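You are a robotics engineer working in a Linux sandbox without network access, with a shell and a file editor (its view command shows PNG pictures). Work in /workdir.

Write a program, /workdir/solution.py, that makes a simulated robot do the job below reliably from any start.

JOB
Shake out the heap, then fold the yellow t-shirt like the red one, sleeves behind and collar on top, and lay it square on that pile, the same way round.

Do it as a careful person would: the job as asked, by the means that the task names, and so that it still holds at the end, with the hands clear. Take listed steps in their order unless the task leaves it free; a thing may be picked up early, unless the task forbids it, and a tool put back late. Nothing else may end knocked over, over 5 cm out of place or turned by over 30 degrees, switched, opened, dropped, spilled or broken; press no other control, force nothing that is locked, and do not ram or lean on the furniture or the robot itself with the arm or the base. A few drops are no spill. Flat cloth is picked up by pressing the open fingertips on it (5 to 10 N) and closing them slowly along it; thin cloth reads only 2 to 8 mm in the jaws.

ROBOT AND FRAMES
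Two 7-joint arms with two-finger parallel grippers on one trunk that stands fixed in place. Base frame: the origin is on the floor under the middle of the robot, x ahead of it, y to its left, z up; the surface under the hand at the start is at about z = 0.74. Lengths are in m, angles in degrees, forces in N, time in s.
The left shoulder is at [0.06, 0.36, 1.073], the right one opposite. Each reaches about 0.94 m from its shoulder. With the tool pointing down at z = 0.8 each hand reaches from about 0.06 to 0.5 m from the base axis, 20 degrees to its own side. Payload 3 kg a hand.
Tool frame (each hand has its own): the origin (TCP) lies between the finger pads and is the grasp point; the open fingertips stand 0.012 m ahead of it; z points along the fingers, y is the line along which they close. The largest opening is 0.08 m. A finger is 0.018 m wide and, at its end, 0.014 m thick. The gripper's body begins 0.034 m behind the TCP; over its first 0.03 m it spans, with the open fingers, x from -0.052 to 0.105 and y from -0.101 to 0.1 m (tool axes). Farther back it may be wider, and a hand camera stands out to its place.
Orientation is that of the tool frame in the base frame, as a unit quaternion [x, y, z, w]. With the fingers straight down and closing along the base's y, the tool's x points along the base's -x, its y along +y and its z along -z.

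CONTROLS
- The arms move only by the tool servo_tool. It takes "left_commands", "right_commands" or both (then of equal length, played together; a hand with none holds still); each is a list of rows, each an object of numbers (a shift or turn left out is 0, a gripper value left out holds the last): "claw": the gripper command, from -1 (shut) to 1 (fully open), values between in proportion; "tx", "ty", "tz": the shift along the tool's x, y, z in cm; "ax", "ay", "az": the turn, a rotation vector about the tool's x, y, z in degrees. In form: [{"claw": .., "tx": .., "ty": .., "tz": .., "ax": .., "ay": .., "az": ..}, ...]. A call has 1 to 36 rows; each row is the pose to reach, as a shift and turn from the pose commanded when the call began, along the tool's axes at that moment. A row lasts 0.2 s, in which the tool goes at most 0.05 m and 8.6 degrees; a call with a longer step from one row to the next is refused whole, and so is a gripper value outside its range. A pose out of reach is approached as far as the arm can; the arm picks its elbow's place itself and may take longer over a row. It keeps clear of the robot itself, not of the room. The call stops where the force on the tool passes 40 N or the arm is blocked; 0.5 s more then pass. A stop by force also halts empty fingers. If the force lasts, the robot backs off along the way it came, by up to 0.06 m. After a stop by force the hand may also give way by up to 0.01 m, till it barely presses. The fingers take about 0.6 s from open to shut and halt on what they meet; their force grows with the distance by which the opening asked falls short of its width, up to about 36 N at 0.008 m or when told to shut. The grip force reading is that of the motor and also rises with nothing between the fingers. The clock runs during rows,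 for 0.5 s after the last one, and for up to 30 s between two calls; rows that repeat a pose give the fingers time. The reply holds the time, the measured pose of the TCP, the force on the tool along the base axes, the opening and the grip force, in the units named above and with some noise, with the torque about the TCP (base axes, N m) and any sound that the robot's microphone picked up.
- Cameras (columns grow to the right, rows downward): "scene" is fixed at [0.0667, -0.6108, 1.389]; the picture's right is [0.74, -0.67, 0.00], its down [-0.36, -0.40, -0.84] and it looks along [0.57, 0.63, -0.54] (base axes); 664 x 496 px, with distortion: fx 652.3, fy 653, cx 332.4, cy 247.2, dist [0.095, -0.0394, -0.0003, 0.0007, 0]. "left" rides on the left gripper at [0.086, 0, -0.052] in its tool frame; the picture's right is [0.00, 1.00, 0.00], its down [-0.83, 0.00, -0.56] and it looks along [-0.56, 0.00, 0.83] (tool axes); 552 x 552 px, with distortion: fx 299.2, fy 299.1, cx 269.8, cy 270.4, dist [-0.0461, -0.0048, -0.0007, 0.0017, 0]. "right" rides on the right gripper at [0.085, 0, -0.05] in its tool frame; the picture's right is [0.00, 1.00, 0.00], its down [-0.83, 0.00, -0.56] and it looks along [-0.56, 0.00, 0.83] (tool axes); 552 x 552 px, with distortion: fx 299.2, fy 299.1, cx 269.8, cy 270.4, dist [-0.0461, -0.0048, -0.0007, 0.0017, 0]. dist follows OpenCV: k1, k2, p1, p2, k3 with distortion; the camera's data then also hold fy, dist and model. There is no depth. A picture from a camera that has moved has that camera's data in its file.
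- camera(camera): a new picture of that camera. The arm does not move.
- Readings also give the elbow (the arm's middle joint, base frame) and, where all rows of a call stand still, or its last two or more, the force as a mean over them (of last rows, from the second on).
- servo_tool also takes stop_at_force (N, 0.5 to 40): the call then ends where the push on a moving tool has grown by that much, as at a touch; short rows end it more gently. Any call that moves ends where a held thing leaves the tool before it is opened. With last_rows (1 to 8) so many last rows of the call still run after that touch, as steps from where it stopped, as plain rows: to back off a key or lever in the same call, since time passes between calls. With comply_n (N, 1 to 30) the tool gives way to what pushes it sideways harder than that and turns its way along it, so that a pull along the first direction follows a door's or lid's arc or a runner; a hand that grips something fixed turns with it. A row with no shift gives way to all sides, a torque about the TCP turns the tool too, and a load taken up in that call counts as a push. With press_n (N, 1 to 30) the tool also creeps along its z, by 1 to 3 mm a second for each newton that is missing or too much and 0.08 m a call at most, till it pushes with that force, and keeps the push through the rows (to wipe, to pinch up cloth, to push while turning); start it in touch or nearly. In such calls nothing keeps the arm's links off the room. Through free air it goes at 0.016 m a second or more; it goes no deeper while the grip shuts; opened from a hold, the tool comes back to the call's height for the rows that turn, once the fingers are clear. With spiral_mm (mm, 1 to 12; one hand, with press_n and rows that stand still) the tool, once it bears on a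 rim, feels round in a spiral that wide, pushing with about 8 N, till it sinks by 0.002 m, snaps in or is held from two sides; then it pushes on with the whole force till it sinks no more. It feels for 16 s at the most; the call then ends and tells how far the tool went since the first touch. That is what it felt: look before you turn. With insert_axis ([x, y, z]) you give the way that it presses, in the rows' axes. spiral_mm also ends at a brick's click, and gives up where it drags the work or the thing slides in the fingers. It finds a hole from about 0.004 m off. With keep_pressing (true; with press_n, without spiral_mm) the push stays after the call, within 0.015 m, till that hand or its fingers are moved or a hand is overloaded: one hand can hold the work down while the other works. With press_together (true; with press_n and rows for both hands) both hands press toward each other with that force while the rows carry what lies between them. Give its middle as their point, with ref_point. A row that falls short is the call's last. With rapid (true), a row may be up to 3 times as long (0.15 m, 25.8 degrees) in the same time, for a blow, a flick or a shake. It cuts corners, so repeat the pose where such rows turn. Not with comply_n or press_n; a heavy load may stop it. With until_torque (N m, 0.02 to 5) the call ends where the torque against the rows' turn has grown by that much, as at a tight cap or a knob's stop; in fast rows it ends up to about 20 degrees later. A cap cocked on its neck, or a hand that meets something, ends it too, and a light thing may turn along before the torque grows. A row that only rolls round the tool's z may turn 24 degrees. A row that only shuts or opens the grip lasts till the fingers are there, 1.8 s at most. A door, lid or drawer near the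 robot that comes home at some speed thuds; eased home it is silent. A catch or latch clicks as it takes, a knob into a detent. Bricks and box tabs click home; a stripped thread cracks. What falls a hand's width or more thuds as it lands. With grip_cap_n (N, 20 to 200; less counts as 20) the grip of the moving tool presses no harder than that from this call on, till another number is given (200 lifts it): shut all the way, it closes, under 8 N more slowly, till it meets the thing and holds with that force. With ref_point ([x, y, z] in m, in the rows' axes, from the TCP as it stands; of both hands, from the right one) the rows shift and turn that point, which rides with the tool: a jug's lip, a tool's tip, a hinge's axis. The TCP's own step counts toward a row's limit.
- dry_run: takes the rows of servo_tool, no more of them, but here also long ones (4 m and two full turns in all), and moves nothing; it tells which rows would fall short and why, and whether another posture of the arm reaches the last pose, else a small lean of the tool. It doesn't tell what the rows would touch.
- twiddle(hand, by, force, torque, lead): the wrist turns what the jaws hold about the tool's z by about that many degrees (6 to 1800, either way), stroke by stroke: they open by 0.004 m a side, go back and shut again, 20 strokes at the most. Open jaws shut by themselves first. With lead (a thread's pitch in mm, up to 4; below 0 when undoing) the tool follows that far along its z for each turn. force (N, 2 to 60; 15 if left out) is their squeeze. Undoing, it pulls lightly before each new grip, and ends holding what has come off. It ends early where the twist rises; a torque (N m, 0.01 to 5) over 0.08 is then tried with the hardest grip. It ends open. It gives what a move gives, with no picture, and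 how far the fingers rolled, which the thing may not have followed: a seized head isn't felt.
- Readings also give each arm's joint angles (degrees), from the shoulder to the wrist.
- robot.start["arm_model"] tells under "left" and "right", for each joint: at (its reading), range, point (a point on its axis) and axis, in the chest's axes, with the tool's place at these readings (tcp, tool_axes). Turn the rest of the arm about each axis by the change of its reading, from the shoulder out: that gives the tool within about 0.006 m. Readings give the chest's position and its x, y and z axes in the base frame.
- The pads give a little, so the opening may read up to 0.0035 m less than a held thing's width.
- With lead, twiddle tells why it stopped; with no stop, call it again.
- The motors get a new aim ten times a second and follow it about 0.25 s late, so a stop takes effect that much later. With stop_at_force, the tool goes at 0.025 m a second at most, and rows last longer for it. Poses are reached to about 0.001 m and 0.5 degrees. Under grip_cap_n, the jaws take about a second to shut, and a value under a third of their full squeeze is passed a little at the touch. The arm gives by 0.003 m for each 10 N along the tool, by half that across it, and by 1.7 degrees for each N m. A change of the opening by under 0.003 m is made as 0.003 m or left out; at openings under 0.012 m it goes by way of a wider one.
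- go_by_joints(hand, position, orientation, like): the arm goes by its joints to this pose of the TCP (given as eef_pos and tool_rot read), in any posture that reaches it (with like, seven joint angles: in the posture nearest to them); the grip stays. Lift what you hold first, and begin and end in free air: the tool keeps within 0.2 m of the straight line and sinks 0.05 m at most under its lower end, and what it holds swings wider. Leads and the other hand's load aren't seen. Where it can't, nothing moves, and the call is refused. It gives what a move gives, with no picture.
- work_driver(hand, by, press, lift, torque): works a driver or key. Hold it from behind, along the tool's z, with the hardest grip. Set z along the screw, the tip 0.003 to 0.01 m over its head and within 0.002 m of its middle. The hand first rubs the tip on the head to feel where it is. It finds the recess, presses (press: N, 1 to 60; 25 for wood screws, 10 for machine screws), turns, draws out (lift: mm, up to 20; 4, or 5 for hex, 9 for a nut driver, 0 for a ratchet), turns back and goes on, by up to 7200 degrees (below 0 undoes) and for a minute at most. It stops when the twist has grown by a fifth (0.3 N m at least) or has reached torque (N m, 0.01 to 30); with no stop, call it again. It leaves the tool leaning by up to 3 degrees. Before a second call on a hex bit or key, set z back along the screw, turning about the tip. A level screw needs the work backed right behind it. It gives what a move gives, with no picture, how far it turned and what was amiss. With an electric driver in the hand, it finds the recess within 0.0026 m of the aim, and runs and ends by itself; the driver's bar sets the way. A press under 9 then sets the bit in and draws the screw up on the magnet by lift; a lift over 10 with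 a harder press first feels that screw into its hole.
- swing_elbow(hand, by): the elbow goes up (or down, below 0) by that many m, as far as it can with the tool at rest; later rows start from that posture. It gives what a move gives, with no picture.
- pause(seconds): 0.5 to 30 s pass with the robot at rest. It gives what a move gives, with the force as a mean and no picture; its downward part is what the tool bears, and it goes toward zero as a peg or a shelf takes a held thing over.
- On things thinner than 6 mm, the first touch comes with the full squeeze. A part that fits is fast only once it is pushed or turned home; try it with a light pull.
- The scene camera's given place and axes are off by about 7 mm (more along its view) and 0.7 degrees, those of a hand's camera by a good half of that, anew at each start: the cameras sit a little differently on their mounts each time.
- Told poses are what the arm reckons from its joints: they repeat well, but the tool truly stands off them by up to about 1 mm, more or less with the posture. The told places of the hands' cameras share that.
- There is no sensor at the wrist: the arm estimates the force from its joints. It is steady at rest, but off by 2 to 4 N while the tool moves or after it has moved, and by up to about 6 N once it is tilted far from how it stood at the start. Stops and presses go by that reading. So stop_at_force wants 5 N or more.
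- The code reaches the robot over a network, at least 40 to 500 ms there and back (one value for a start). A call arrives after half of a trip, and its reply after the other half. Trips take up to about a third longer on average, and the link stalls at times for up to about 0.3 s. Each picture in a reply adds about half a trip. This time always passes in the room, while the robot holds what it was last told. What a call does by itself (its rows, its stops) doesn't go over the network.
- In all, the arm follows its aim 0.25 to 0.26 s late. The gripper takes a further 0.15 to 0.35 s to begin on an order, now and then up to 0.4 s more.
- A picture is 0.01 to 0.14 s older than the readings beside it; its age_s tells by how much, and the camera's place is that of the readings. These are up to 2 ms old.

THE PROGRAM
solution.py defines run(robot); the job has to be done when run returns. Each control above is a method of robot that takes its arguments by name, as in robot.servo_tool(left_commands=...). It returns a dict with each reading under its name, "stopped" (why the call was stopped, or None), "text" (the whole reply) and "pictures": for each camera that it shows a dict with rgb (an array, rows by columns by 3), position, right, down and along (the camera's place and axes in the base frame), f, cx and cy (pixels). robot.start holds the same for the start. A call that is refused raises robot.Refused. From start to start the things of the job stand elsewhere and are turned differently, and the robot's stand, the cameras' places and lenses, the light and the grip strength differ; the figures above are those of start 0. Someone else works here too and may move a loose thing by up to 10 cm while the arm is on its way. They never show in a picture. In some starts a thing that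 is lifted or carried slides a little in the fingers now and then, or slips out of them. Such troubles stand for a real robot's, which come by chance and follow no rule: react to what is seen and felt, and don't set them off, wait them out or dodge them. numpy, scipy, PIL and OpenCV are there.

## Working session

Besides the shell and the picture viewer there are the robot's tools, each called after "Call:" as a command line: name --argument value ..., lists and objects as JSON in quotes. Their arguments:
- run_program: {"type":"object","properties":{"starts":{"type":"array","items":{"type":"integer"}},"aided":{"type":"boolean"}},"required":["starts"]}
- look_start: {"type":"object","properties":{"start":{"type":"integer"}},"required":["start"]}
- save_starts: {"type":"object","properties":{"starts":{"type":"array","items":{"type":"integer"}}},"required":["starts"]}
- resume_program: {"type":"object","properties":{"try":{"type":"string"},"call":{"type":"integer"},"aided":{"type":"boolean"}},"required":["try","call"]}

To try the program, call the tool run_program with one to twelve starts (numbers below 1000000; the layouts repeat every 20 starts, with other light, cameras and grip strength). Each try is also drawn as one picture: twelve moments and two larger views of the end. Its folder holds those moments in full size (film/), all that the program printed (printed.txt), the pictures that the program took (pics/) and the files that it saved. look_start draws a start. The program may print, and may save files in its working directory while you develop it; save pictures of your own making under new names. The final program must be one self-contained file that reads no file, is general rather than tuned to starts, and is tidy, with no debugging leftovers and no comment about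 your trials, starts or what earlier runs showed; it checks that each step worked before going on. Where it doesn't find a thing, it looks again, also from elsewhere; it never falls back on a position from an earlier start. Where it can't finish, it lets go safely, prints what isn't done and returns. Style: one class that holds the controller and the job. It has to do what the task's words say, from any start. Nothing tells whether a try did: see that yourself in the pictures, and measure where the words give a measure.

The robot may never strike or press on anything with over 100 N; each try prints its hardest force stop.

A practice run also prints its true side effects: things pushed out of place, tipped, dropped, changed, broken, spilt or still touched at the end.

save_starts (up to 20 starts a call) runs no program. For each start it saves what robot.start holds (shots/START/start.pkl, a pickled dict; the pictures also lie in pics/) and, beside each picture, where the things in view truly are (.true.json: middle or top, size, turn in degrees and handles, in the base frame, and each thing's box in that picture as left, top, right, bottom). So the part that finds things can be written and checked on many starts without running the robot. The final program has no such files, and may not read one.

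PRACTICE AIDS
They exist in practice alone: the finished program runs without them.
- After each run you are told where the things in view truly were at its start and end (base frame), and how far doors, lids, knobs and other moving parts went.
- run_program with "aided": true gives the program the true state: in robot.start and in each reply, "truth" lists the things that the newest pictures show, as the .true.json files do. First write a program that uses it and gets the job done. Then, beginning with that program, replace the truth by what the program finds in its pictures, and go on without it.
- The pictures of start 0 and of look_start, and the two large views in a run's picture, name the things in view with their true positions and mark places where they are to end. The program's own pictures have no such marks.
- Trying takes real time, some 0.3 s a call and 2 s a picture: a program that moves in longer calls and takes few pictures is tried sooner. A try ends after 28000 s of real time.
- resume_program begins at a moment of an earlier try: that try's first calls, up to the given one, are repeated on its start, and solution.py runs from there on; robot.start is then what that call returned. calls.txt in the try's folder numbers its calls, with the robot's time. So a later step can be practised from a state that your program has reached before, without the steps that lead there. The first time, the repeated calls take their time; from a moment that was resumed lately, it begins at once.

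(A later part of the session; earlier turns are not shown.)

View /workdir/pics/m.png

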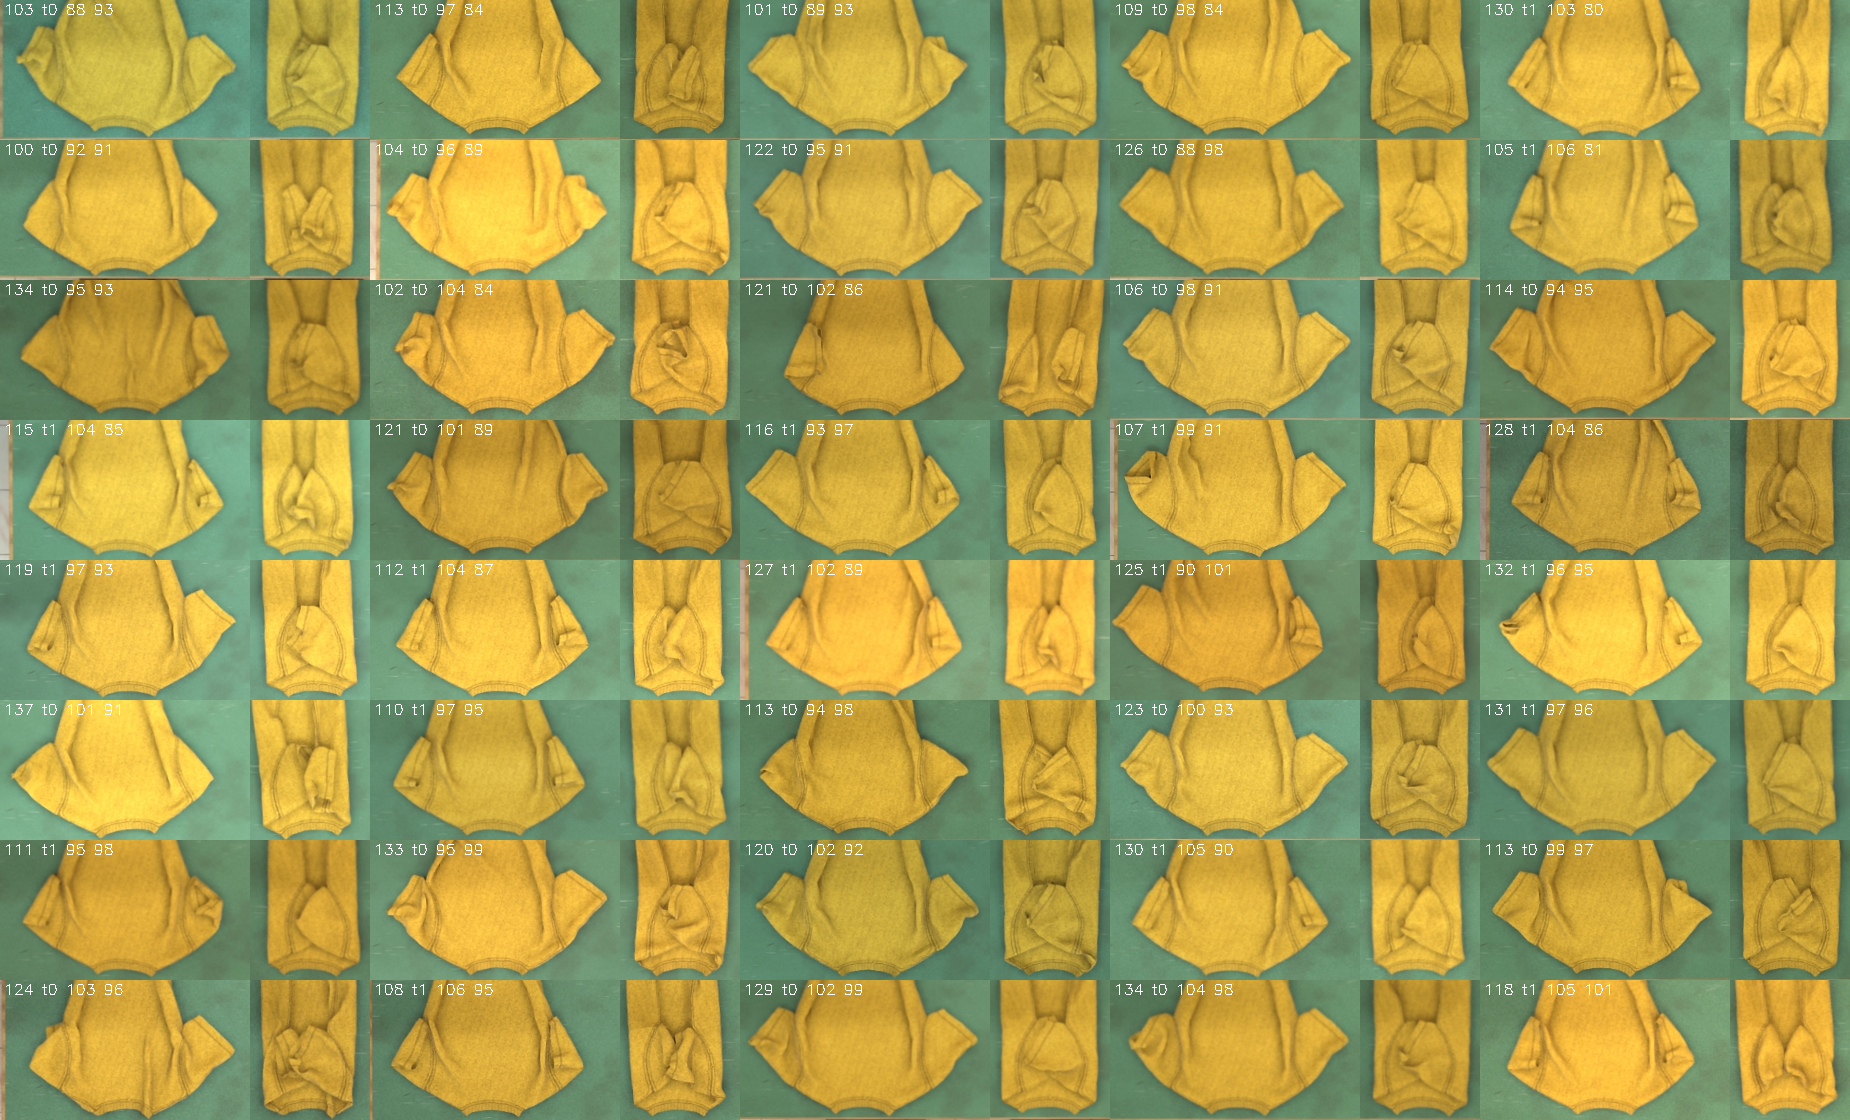

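```bash
cd /workdir; cmp solution.py dev/core7.py && echo same; wc solution.py; cat solution.py | sed -n 1,420p
```

```text
same
  890  5984 49911 solution.py
"""Shake out a heaped yellow t-shirt, fold it and lay it square on the pile of folded ones.

The shirt is spread on its front, its sides are folded in over the back and its collar end is carried over the hem.
It takes both hands to lay it on the pile, so the pile is slid within their reach and afterwards back to its place.
"""
import cv2
import numpy as np
from scipy.interpolate import CubicHermiteSpline
from scipy.ndimage import gaussian_filter1d
from scipy.spatial.transform import Rotation
from scipy.stats import trim_mean

HANDS = ("left", "right")
SIDE = {"left": 1.0, "right": -1.0}
OPEN, SHUT = 1.0, -1.0
TABLE_Z = 0.74
PILE_HEIGHT = 0.042
PACKET_HEIGHT = 0.022
CELL = 0.002                    # m per cell of the top-down map
MAP_X, MAP_Y = (0.12, 1.04), (-0.90, 0.50)
HAND_RIM = [(x, side * y, -0.05) for x, y in ((-0.052, 0.06), (-0.035, 0.102), (0.035, 0.102), (0.115, 0.025))
            for side in (1, -1)]
ELBOW_UP = [15, -7, 0, 143, 0, 44, -75]         # joint angles at the ready place
ELBOW_OUT = [-82, 44, 100, 139, -51, 62, -38]


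def norm(v):
    return float(np.linalg.norm(v))


def unit(v):
    return np.asarray(v, float) / max(norm(v), 1e-9)


def across(v):
    """The plane vector v turned a quarter turn to the left."""
    return np.array([-v[1], v[0]])


def heading(v):
    return float(np.degrees(np.arctan2(v[1], v[0])))


def direction(degrees):
    return np.array([np.cos(np.radians(degrees)), np.sin(np.radians(degrees))])


def wrap(degrees, about=0.0, period=360.0):
    return (degrees - about + period / 2) % period - period / 2 + about


class ShirtFolder:
    """Controller and job. A step that fails raises RuntimeError; heights count from the table."""

    def __init__(self, robot):
        self.robot = robot
        self.state = dict(robot.start)
        chest = np.array(robot.start["chest position"])
        self.shoulder = {h: chest + robot.start["arm_model"][h]["point"][0] for h in HANDS}
        self.yaw = {h: 0.0 for h in HANDS}
        self.lean = {h: np.zeros(2) for h in HANDS}
        self.grid = np.stack(np.meshgrid(np.arange(*MAP_X, CELL), np.arange(*MAP_Y, CELL), indexing="ij"), -1)
        self.near = self.far = self.left = self.middle = None
        self.camera_error = np.zeros(3)                     # the right camera's tilt in x and y, and its height's error
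        self.doubted = None                                 # a mask that a closer look did not bear out
        self.pile = self.home = self.pile_size = None       # the pile's and its home's (centre, heading)
        self.stacked = False

    # ------------------------------------------------------------------ motion

    @staticmethod
    def attitude(yaw, lean):
        """Fingers down, turned by yaw about the vertical, their tips then leant along a plane vector (degrees)."""
        return (Rotation.from_rotvec([lean[1], -lean[0], 0.0], degrees=True)
                * Rotation.from_euler("z", yaw, degrees=True) * Rotation.from_quat([0, 1, 0, 0]))

    @staticmethod
    def claw(opening):
        return opening / 0.04 - 1.0

    @staticmethod
    def over(point, height):
        return np.array([point[0], point[1], TABLE_Z + height])

    def place(self, hand):
        return np.array(self.state[hand + "_eef_pos"])

    def holds(self, hand):
        return 0.0012 < self.state[hand + "_finger_gap"] < 0.02

    def lean_to_reach(self, hand, point, lean=(0.0, 0.0), most=40):
        """The lean nearest to the wished one that keeps the wrist within the arm's range, or None."""
        out = unit(point[:2] - self.shoulder[hand][:2])
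        for extra in sorted(range(-most, most + 1), key=abs):
            trial = np.asarray(lean) + extra * out
            cos, sin = direction(norm(trial))
            axis = np.r_[unit(trial) * sin, -cos]
            arm = point - 0.207 * axis - self.shoulder[hand]
            if 0.235 < np.hypot(arm @ axis, norm(arm - (arm @ axis) * axis) - 0.088) < 0.705:
                return trial
        return None

    def into_wall(self, pose):
        """How far a hand at a pose would reach into the wall, or into the door that stands out beside the table."""
        if self.far is None:
            return 0.0
        rim = pose[:3] + self.attitude(pose[3], pose[4:]).apply(HAND_RIM)
        wall = self.far - np.interp(rim[:, 1] - self.left, [0.015, 0.04, 0.10], [0.008, 0.125, 0.16])
        return max(0.0, float((rim[:, 0] - wall).max()))

    @staticmethod
    def between(start, goal, step):
        """Evenly spaced poses after start up to goal; both hold x, y, z, yaw and lean for each hand."""
        turn = 160.0 * step if step < 0.05 else 22.0
        rows = max(max(norm(change[:3]) / step, norm(change[3:]) / turn) for change in goal - start)
        count = max(1, int(np.ceil(rows - 1e-6)))
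        return [start + (goal - start) * i / count for i in range(1, count + 1)]

    def move(self, ways, step=0.11, settle=1, **options):
        """Lead the hands together through waypoints (dicts with any of at, yaw, lean and claw)."""
        hands = list(ways)
        wish = last = np.array([np.r_[self.place(h), self.yaw[h], self.lean[h]] for h in hands])
        rows = []
        for k in range(max(map(len, ways.values()))):
            points = [way[min(k, len(way) - 1)] for way in ways.values()]
            goal = np.array([np.r_[point.get("at", old[:3]), point.get("yaw", old[3]), point.get("lean", old[4:])]
                             for point, old in zip(points, wish)])
            for poses in self.between(wish, goal, step):
                for hand, pose in zip(hands, poses):
                    lean = self.lean_to_reach(hand, pose[:3], pose[4:])
                    if lean is not None:
                        pose[4:] = lean
                    pose[0] -= self.into_wall(pose)
                rows += [(part, [point.get("claw") for point in points]) for part in self.between(last, poses, step)]
                last = poses
            wish = goal
        rows += rows[-1:] * settle
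        if step >= 0.05:
            options["rapid"] = True
        return all(self.play(hands, rows[first:first + 36], options) for first in range(0, len(rows), 36))

    def go(self, ways, **options):
        if not self.move(ways, **options):
            raise RuntimeError("a move was cut short")

    def play(self, hands, rows, options):
        """One servo call through poses given in the base frame; tells whether it ran to its end."""
        commands = {}
        for i, hand in enumerate(hands):
            back = Rotation.from_quat(self.state[hand + "_tool_rot"]).inv()
            commands[hand + "_commands"] = []
            for poses, claws in rows:
                shift = back.apply(poses[i, :3] - self.place(hand)) * 100.0
                turn = (back * self.attitude(poses[i, 3], poses[i, 4:])).as_rotvec(degrees=True)
                row = dict(zip(("tx", "ty", "tz", "ax", "ay", "az"), map(float, [*shift, *turn])))
                if claws[i] is not None:
                    row["claw"] = float(claws[i])
                commands[hand + "_commands"].append(row)
        reply = self.robot.servo_tool(**commands, **options)
        self.state.update(reply)
        for i, hand in enumerate(hands):
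            self.read_attitude(hand, [poses[i] for poses, _ in rows])
        return not reply["stopped"] and "out of reach" not in reply["text"]

    def read_attitude(self, hand, path):
        """Yaw and lean from the measured orientation, the yaw counted on from the nearest pose of the path."""
        measured = Rotation.from_quat(self.state[hand + "_tool_rot"])
        axis = measured.apply([0, 0, 1])
        self.lean[hand] = unit(axis[:2]) * np.degrees(np.arccos(np.clip(-axis[2], -1, 1)))
        yaw = heading((measured.inv() * self.attitude(0.0, self.lean[hand])).apply([1, 0, 0]))
        nearest = min(path[::-1], key=lambda pose: norm(pose[:3] - self.place(hand)) + abs(wrap(pose[3] - yaw)) / 500)
        self.yaw[hand] = wrap(yaw, nearest[3])

    @staticmethod
    def rest(hand):
        return dict(at=[0.38, SIDE[hand] * 0.42, 1.10], yaw=-SIDE[hand] * 45.0, lean=(0, 0), claw=OPEN)

    def back_off(self, hands):
        """Free arms that are stuck at the robot's body: each hand goes ahead, outward and up."""
        for hand in hands:
            way = np.array([1.0, 0.2 * SIDE[hand], 1.2])
            self.move({hand: [dict(at=self.place(hand) + distance * way) for distance in (0.02, 0.08)]}, step=0.03)

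    def get_ready(self, **postures):
        """Bring the arms into known postures over the table; an elbow held out lets the hands work close together."""
        ready = {h: dict(at=[0.5, SIDE[h] * 0.24, 0.97], yaw=-SIDE[h] * 90.0, lean=(0, 0)) for h in postures}
        self.go({h: [pose] for h, pose in ready.items()})
        for hand, joints in postures.items():
            if np.abs(np.subtract(self.state[hand + "_joint angles"], joints)).max() > 15:
                orientation = self.attitude(ready[hand]["yaw"], (0, 0)).as_quat().tolist()
                self.state.update(self.robot.go_by_joints(hand=hand, position=ready[hand]["at"],
                                                          orientation=orientation, like=joints))

    # -------------------------------------------------------------- perception

    def picture(self, camera):
        return self.robot.camera(camera=camera)["pictures"][camera]

    def look(self, point, height, facing=1):
        """A picture of the right hand's camera from over a point, facing ahead (1) or back (-1)."""
        rise = self.place("right")
        rise[2] = max(rise[2], TABLE_Z + 0.2)
        view = dict(at=self.over(point, height), yaw=90.0 - 90.0 * facing, lean=(-15 * facing, 0), claw=OPEN)
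        ways = {"left": [self.rest("left")], "right": [dict(at=rise), view]}
        if not self.move(ways):
            self.back_off(HANDS)
            self.go(ways)
        picture = self.picture("right")
        lever = facing * (picture["position"][2] - TABLE_Z)
        return {**picture, "position": picture["position"] - self.camera_error * (lever, lever, 1.0)}

    def overview(self, shift=(0.0, 0.0)):
        return self.look(np.array([min(self.near + 0.24, 0.57), self.middle - 0.04]) + shift, 0.49)

    def top_view(self, picture, height, grid=None):
        """The picture laid onto a level plane; black where it shows nothing."""
        grid = self.grid if grid is None else grid
        offset = np.concatenate([grid, np.full(grid.shape[:2] + (1,), TABLE_Z + height)], -1) - picture["position"]
        depth = np.maximum(offset @ picture["along"], 1e-3)
        x, y = offset @ picture["right"] / depth, offset @ picture["down"] / depth
        k1, k2, p1, p2, k3 = picture.get("dist", np.zeros(5))
        r2 = np.minimum(x * x + y * y, 3.0)
        radial = 1 + r2 * (k1 + r2 * (k2 + r2 * k3))
        column = picture["f"] * (x * radial + 2 * p1 * x * y + p2 * (r2 + 2 * x * x)) + picture["cx"]
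        row = picture.get("fy", picture["f"]) * (y * radial + p1 * (r2 + 2 * y * y) + 2 * p2 * x * y) + picture["cy"]
        view = cv2.remap(picture["rgb"], column.astype(np.float32), row.astype(np.float32), cv2.INTER_LINEAR)
        return view.astype(np.float32)

    def colours(self, picture, height):
        """Top-down masks of the green mat and of yellow and red cloth."""
        r, g, b = np.moveaxis(cv2.GaussianBlur(self.top_view(picture, height), (0, 0), 0.6) + 1.0, -1, 0)
        lit = r + g + b > 60
        return dict(green=lit & (g > 1.1 * r) & (g > 0.9 * b),
                    yellow=lit & (r > 0.97 * g) & ((g - b > 0.39 * r) | (g > 235) & (b < 0.75 * g)),
                    red=lit & (g < 0.55 * r) & (b > 0.6 * g) & (b < 0.7 * r))

    @staticmethod
    def largest(mask, opening=3):
        """The largest connected piece of a mask, without holes."""
        mask = cv2.morphologyEx(mask.astype(np.uint8), cv2.MORPH_OPEN, np.ones((opening, opening), np.uint8))
        outlines, _ = cv2.findContours(mask, cv2.RETR_EXTERNAL, cv2.CHAIN_APPROX_NONE)
        piece = np.zeros_like(mask)
        if outlines:
            cv2.drawContours(piece, [max(outlines, key=cv2.contourArea)], -1, 1, -1)
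        return piece.astype(bool)

    def outline(self, mask):
        """Points along the rim of a mask, running with the mask on their left."""
        outlines, _ = cv2.findContours(mask.astype(np.uint8), cv2.RETR_EXTERNAL, cv2.CHAIN_APPROX_NONE)
        cells = max(outlines, key=len)[:, 0]
        rim = self.grid[cells[:, 1], cells[:, 0]]
        return rim if cv2.contourArea(rim.astype(np.float32), True) > 0 else rim[::-1]

    def sides(self, mask, origin, axis, stations):
        """The right and left limits of a mask at these distances along an axis."""
        offset = self.grid[mask] - origin
        slices = [(offset @ across(axis))[np.abs(offset @ axis - station) < 0.003] for station in stations]
        return np.array([(part.min(), part.max()) if len(part) else (0.0, 0.0) for part in slices])

    def oblong(self, mask):
        """Centre, heading, length and reach to both sides of a roughly rectangular mask that lies along x."""
        points = self.grid[mask]
        if len(points) * CELL ** 2 < 0.005:
            raise RuntimeError("a folded shirt is not where it was seen last")
        centre, _, angle = cv2.minAreaRect(points.astype(np.float32))
        centre, angle = np.array(centre), wrap(angle, 0.0, 90.0)
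        for _ in range(3):
            axis = direction(angle)
            along = (points - centre) @ axis
            stations = np.linspace(along.min() + 0.04, along.max() - 0.04, 15)
            limits = self.sides(mask, centre, axis, stations)
            slope, offset = np.polyfit(stations, limits.mean(1), 1)
            centre = centre + offset * across(axis) + (along.min() + along.max()) / 2 * axis
            angle += np.degrees(np.arctan(slope))
        return dict(centre=centre, heading=angle, length=float(np.ptp(along)), limits=limits * [-1, 1])

    def seam(self, picture, line, depths, height):
        """The contrast of a dark seam that runs beside a line, between two distances to its left."""
        along = np.gradient(line, axis=0)
        normal = across(along.T).T / (np.linalg.norm(along, axis=1, keepdims=True) + 1e-9)
        depth = np.arange(depths[0] - 0.004, depths[1] + 0.0045, 0.001)
        shade = np.log(self.top_view(picture, height, line[:, None] + normal[:, None] * depth[:, None])[..., 1] + 5)
        parts = np.array([part.mean(0) for part in np.array_split(shade, 7)])
        return float(np.median((np.minimum(parts[:, :-8], parts[:, 8:]) - parts[:, 4:-4]).max(1)))

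    def table_edges(self, picture):
        """The near, left and far edge of the mat, or None."""
        mat = self.largest(self.colours(picture, 0.0)["green"], 5)
        if mat.sum() * CELL ** 2 < 0.12:
            return None
        x, y = self.grid[..., 0], self.grid[..., 1]
        columns = np.argsort(np.abs(y[0] - picture["position"][1] - 0.05) + ~mat.any(0))[:120]
        near = trim_mean(np.where(mat, x, 9.0).min(0)[columns], 0.3)
        far = trim_mean(np.where(mat, x, -9.0).max(0)[columns], 0.3)
        rows = np.argsort(np.abs(x[:, 0] - picture["position"][0] - 0.04) + (x[:, 0] < near + 0.01))[:80]
        return np.array([near, trim_mean(np.where(mat, y, -9.0).max(1)[rows], 0.3), far])

    def survey(self):
        """Find the table's edges. Seen from three places they also tell how the camera sits on its mount."""
        for x, y in ((0.45, -0.10), (0.40, -0.05), (0.48, -0.20)):
            views = [self.look((x + dx, y + dy), 0.49, facing)
                     for dx, dy, facing in ((-0.07, 0.0, -1), (0.07, 0.0, 1), (-0.07, 0.16, 1))]
            edges = [self.table_edges(view) for view in views]
            if all(found is not None for found in edges) and np.ptp(edges, axis=0)[:2].max() < 0.04:
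                break
        else:
            raise RuntimeError("the table is not in sight")
        eyes, height = np.array([view["position"][[0, 1, 0]] for view in views]), views[0]["position"][2] - TABLE_Z
        levers = height + (edges - eyes) ** 2 / height
        tilt = ((edges[1] - edges[0]) / (levers[0] + levers[1]))[[0, 1, 0]]
        (_, first, second), baseline = edges - tilt * levers, eyes[2] - eyes[1]
        stretch = np.clip((first - second) @ baseline / (baseline @ baseline), -0.03, 0.03)
        self.camera_error = np.r_[tilt[:2], stretch * height]
        self.near, self.left, self.far = first - stretch * (first - eyes[1])
        self.middle = min(self.left - 0.235, 0.0)

    def cloth_mask(self, picture, height, colour="yellow"):
        """The largest piece of a colour that lies on the table, and not on the wall behind it."""
        x, y = self.grid[..., 0], self.grid[..., 1]
        eye = picture["position"] - (0.0, 0.0, TABLE_Z)
        foot = eye[0] + (x - eye[0]) * eye[2] / (eye[2] - height)
        on_table = (x > self.near - 0.09) & (foot < self.far - 0.012) & (y < self.left + 0.03)
        return self.largest(self.colours(picture, height)[colour] & on_table, 4)

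    def see_shirt(self, height=0.005):
        """A picture of the work place and the shirt's mask in it."""
        for shift in ((0.0, 0.0), (-0.05, 0.08), (0.0, -0.3)):
            picture = self.overview(shift)
            mask = self.cloth_mask(picture, height)
            if mask.sum() * CELL ** 2 > 0.012:
                return picture, mask
        raise RuntimeError("the yellow shirt is not in sight")

    def pile_top(self):
        """The colour and the height of what lies uppermost on the pile."""
        return ("yellow", PILE_HEIGHT + PACKET_HEIGHT) if self.stacked else ("red", PILE_HEIGHT)

    def see_pile(self):
        """Measure the pile from straight above; gives the picture and the mask of its top."""
        colour, height = self.pile_top()
        elsewhere = [(self.near + 0.17, self.middle - y) for y in (0.45, 0.1, 0.65)]
        point = self.pile[0] if self.pile else elsewhere.pop(0)
        for _ in range(6):
            picture = self.look(point, 0.36)
            mask = self.cloth_mask(picture, height, colour)
            if mask.sum() * CELL ** 2 > 0.005:
                top = self.oblong(mask)
                if norm(top["centre"] - point) < 0.09 and 0.17 < top["length"] < 0.3:
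                    self.pile = (top["centre"], top["heading"])
                    self.pile_size = self.pile_size or (top["length"], float(np.median(top["limits"].sum(1))))
                    return picture, mask
                point = top["centre"]
            elif elsewhere:
                point = elsewhere.pop(0)
        raise RuntimeError("the pile is not in sight")

    def has_moved(self, hand, mask, colour, height, point, radius):
        """Whether the hand's camera shows the place round a point otherwise than the mask has it.

        A mask that has come out the same again after such a doubt is trusted.
        """
        if self.doubted is not None and (mask & self.doubted).sum() > 0.85 * (mask | self.doubted).sum():
            self.doubted = None
            return False
        masks = self.colours(self.picture(hand), height)
        seen = (np.linalg.norm(self.grid - point, axis=-1) < radius) & (masks[colour] | masks["green"])
        moved = seen.sum() > 100 and (masks[colour] == mask)[seen].mean() < 0.75
        self.doubted = mask if moved else None
        return moved

    def corners(self, mask):
        """Convex corners of the outline, each with its place, its way inward and its sharpness from 0 to 1."""
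        rim = self.outline(mask)
        arms = [np.roll(rim, shift, 0) - rim for shift in (12, -12)]
        inward = sum(arm / (np.linalg.norm(arm, axis=1, keepdims=True) + 1e-9) for arm in arms) / 2
        convex = (across(arms[1].T).T * arms[0]).sum(1) > 0
        sharp = np.linalg.norm(inward, axis=1) * convex
        found = []
        for i in np.argsort(-sharp):
            if sharp[i] > 0.25 and all(norm(rim[i] - other["at"]) > 0.03 for other in found):
                found.append(dict(at=rim[i], inward=unit(inward[i]), sharp=float(sharp[i]), index=i))
        return found or [dict(at=rim[0], inward=unit(rim.mean(0) - rim[0]), sharp=0.0, index=0)]

    def find_hem(self, picture, mask, corners):
        """The two corners between which a straight edge with the hem's stitching runs, or None."""
        rim = self.outline(mask)
        best, hem = 0.05, None
        for a in corners:
            for b in corners:
                edge = np.roll(rim, -a["index"], 0)[:(b["index"] - a["index"]) % len(rim) + 1]
                chord = b["at"] - a["at"]
                if 0.25 < norm(chord) < 0.36 and np.abs((edge - a["at"]) @ across(unit(chord))).max() < 0.03:
                    line = gaussian_filter1d(edge, 4, axis=0, mode="nearest")[10:-10]
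                    score = self.seam(picture, line, (0.008, 0.023), 0.005) * min(a["sharp"], b["sharp"], 0.6) / 0.6
                    if score > best:
                        best, hem = score, [a, b]
        return hem

    def neck_points(self, mask, origin, axis):
        """The two ends of the collar, which stand out at the end of the mask that the axis points away from."""
        rim = self.outline(mask)
        along, aside = (rim - origin) @ axis, (rim - origin) @ across(axis)
        return [rim[np.argmin(np.where(np.abs(aside - 0.05 * side) < 0.035, along, np.inf))] for side in (1, -1)]

    def flat_shirt(self, mask):
        """Neck, axis and length of a shirt that lies flat in the work place with its collar near, or None."""
        points = self.grid[mask]
        body = points[np.abs(points[:, 0] - points[:, 0].max() + 0.07) < 0.03].mean(0)
        neck = np.array([points[:, 0].min(), points[points[:, 0] < points[:, 0].min() + 0.06, 1].mean()])
        neck = np.mean(self.neck_points(mask, neck, unit(body - neck)), axis=0)
        axis = unit(body - neck)
        length = float(np.percentile((points - neck) @ axis, 99.5))
        body = self.sides(mask, neck, axis, np.linspace(0.22, length - 0.03, 6)) * [-1, 1]
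        sleeves = self.sides(mask, neck, axis, np.linspace(0.09, 0.16, 4)) * [-1, 1]
        collar = self.sides(mask, neck, axis, [0.012]) * [-1, 1]
        flat = (0.405 < length < 0.46 and np.abs(body - 0.158).max() < 0.017 and collar.max() < 0.11
                and sleeves.min() > 0.145 and sleeves.max() < 0.27)
        placed = abs(heading(axis)) < 8 and abs(neck[1] - self.middle) < 0.05 and -0.012 < neck[0] - self.near < 0.045
        return dict(neck=neck, axis=axis, length=length) if flat and placed else None
```

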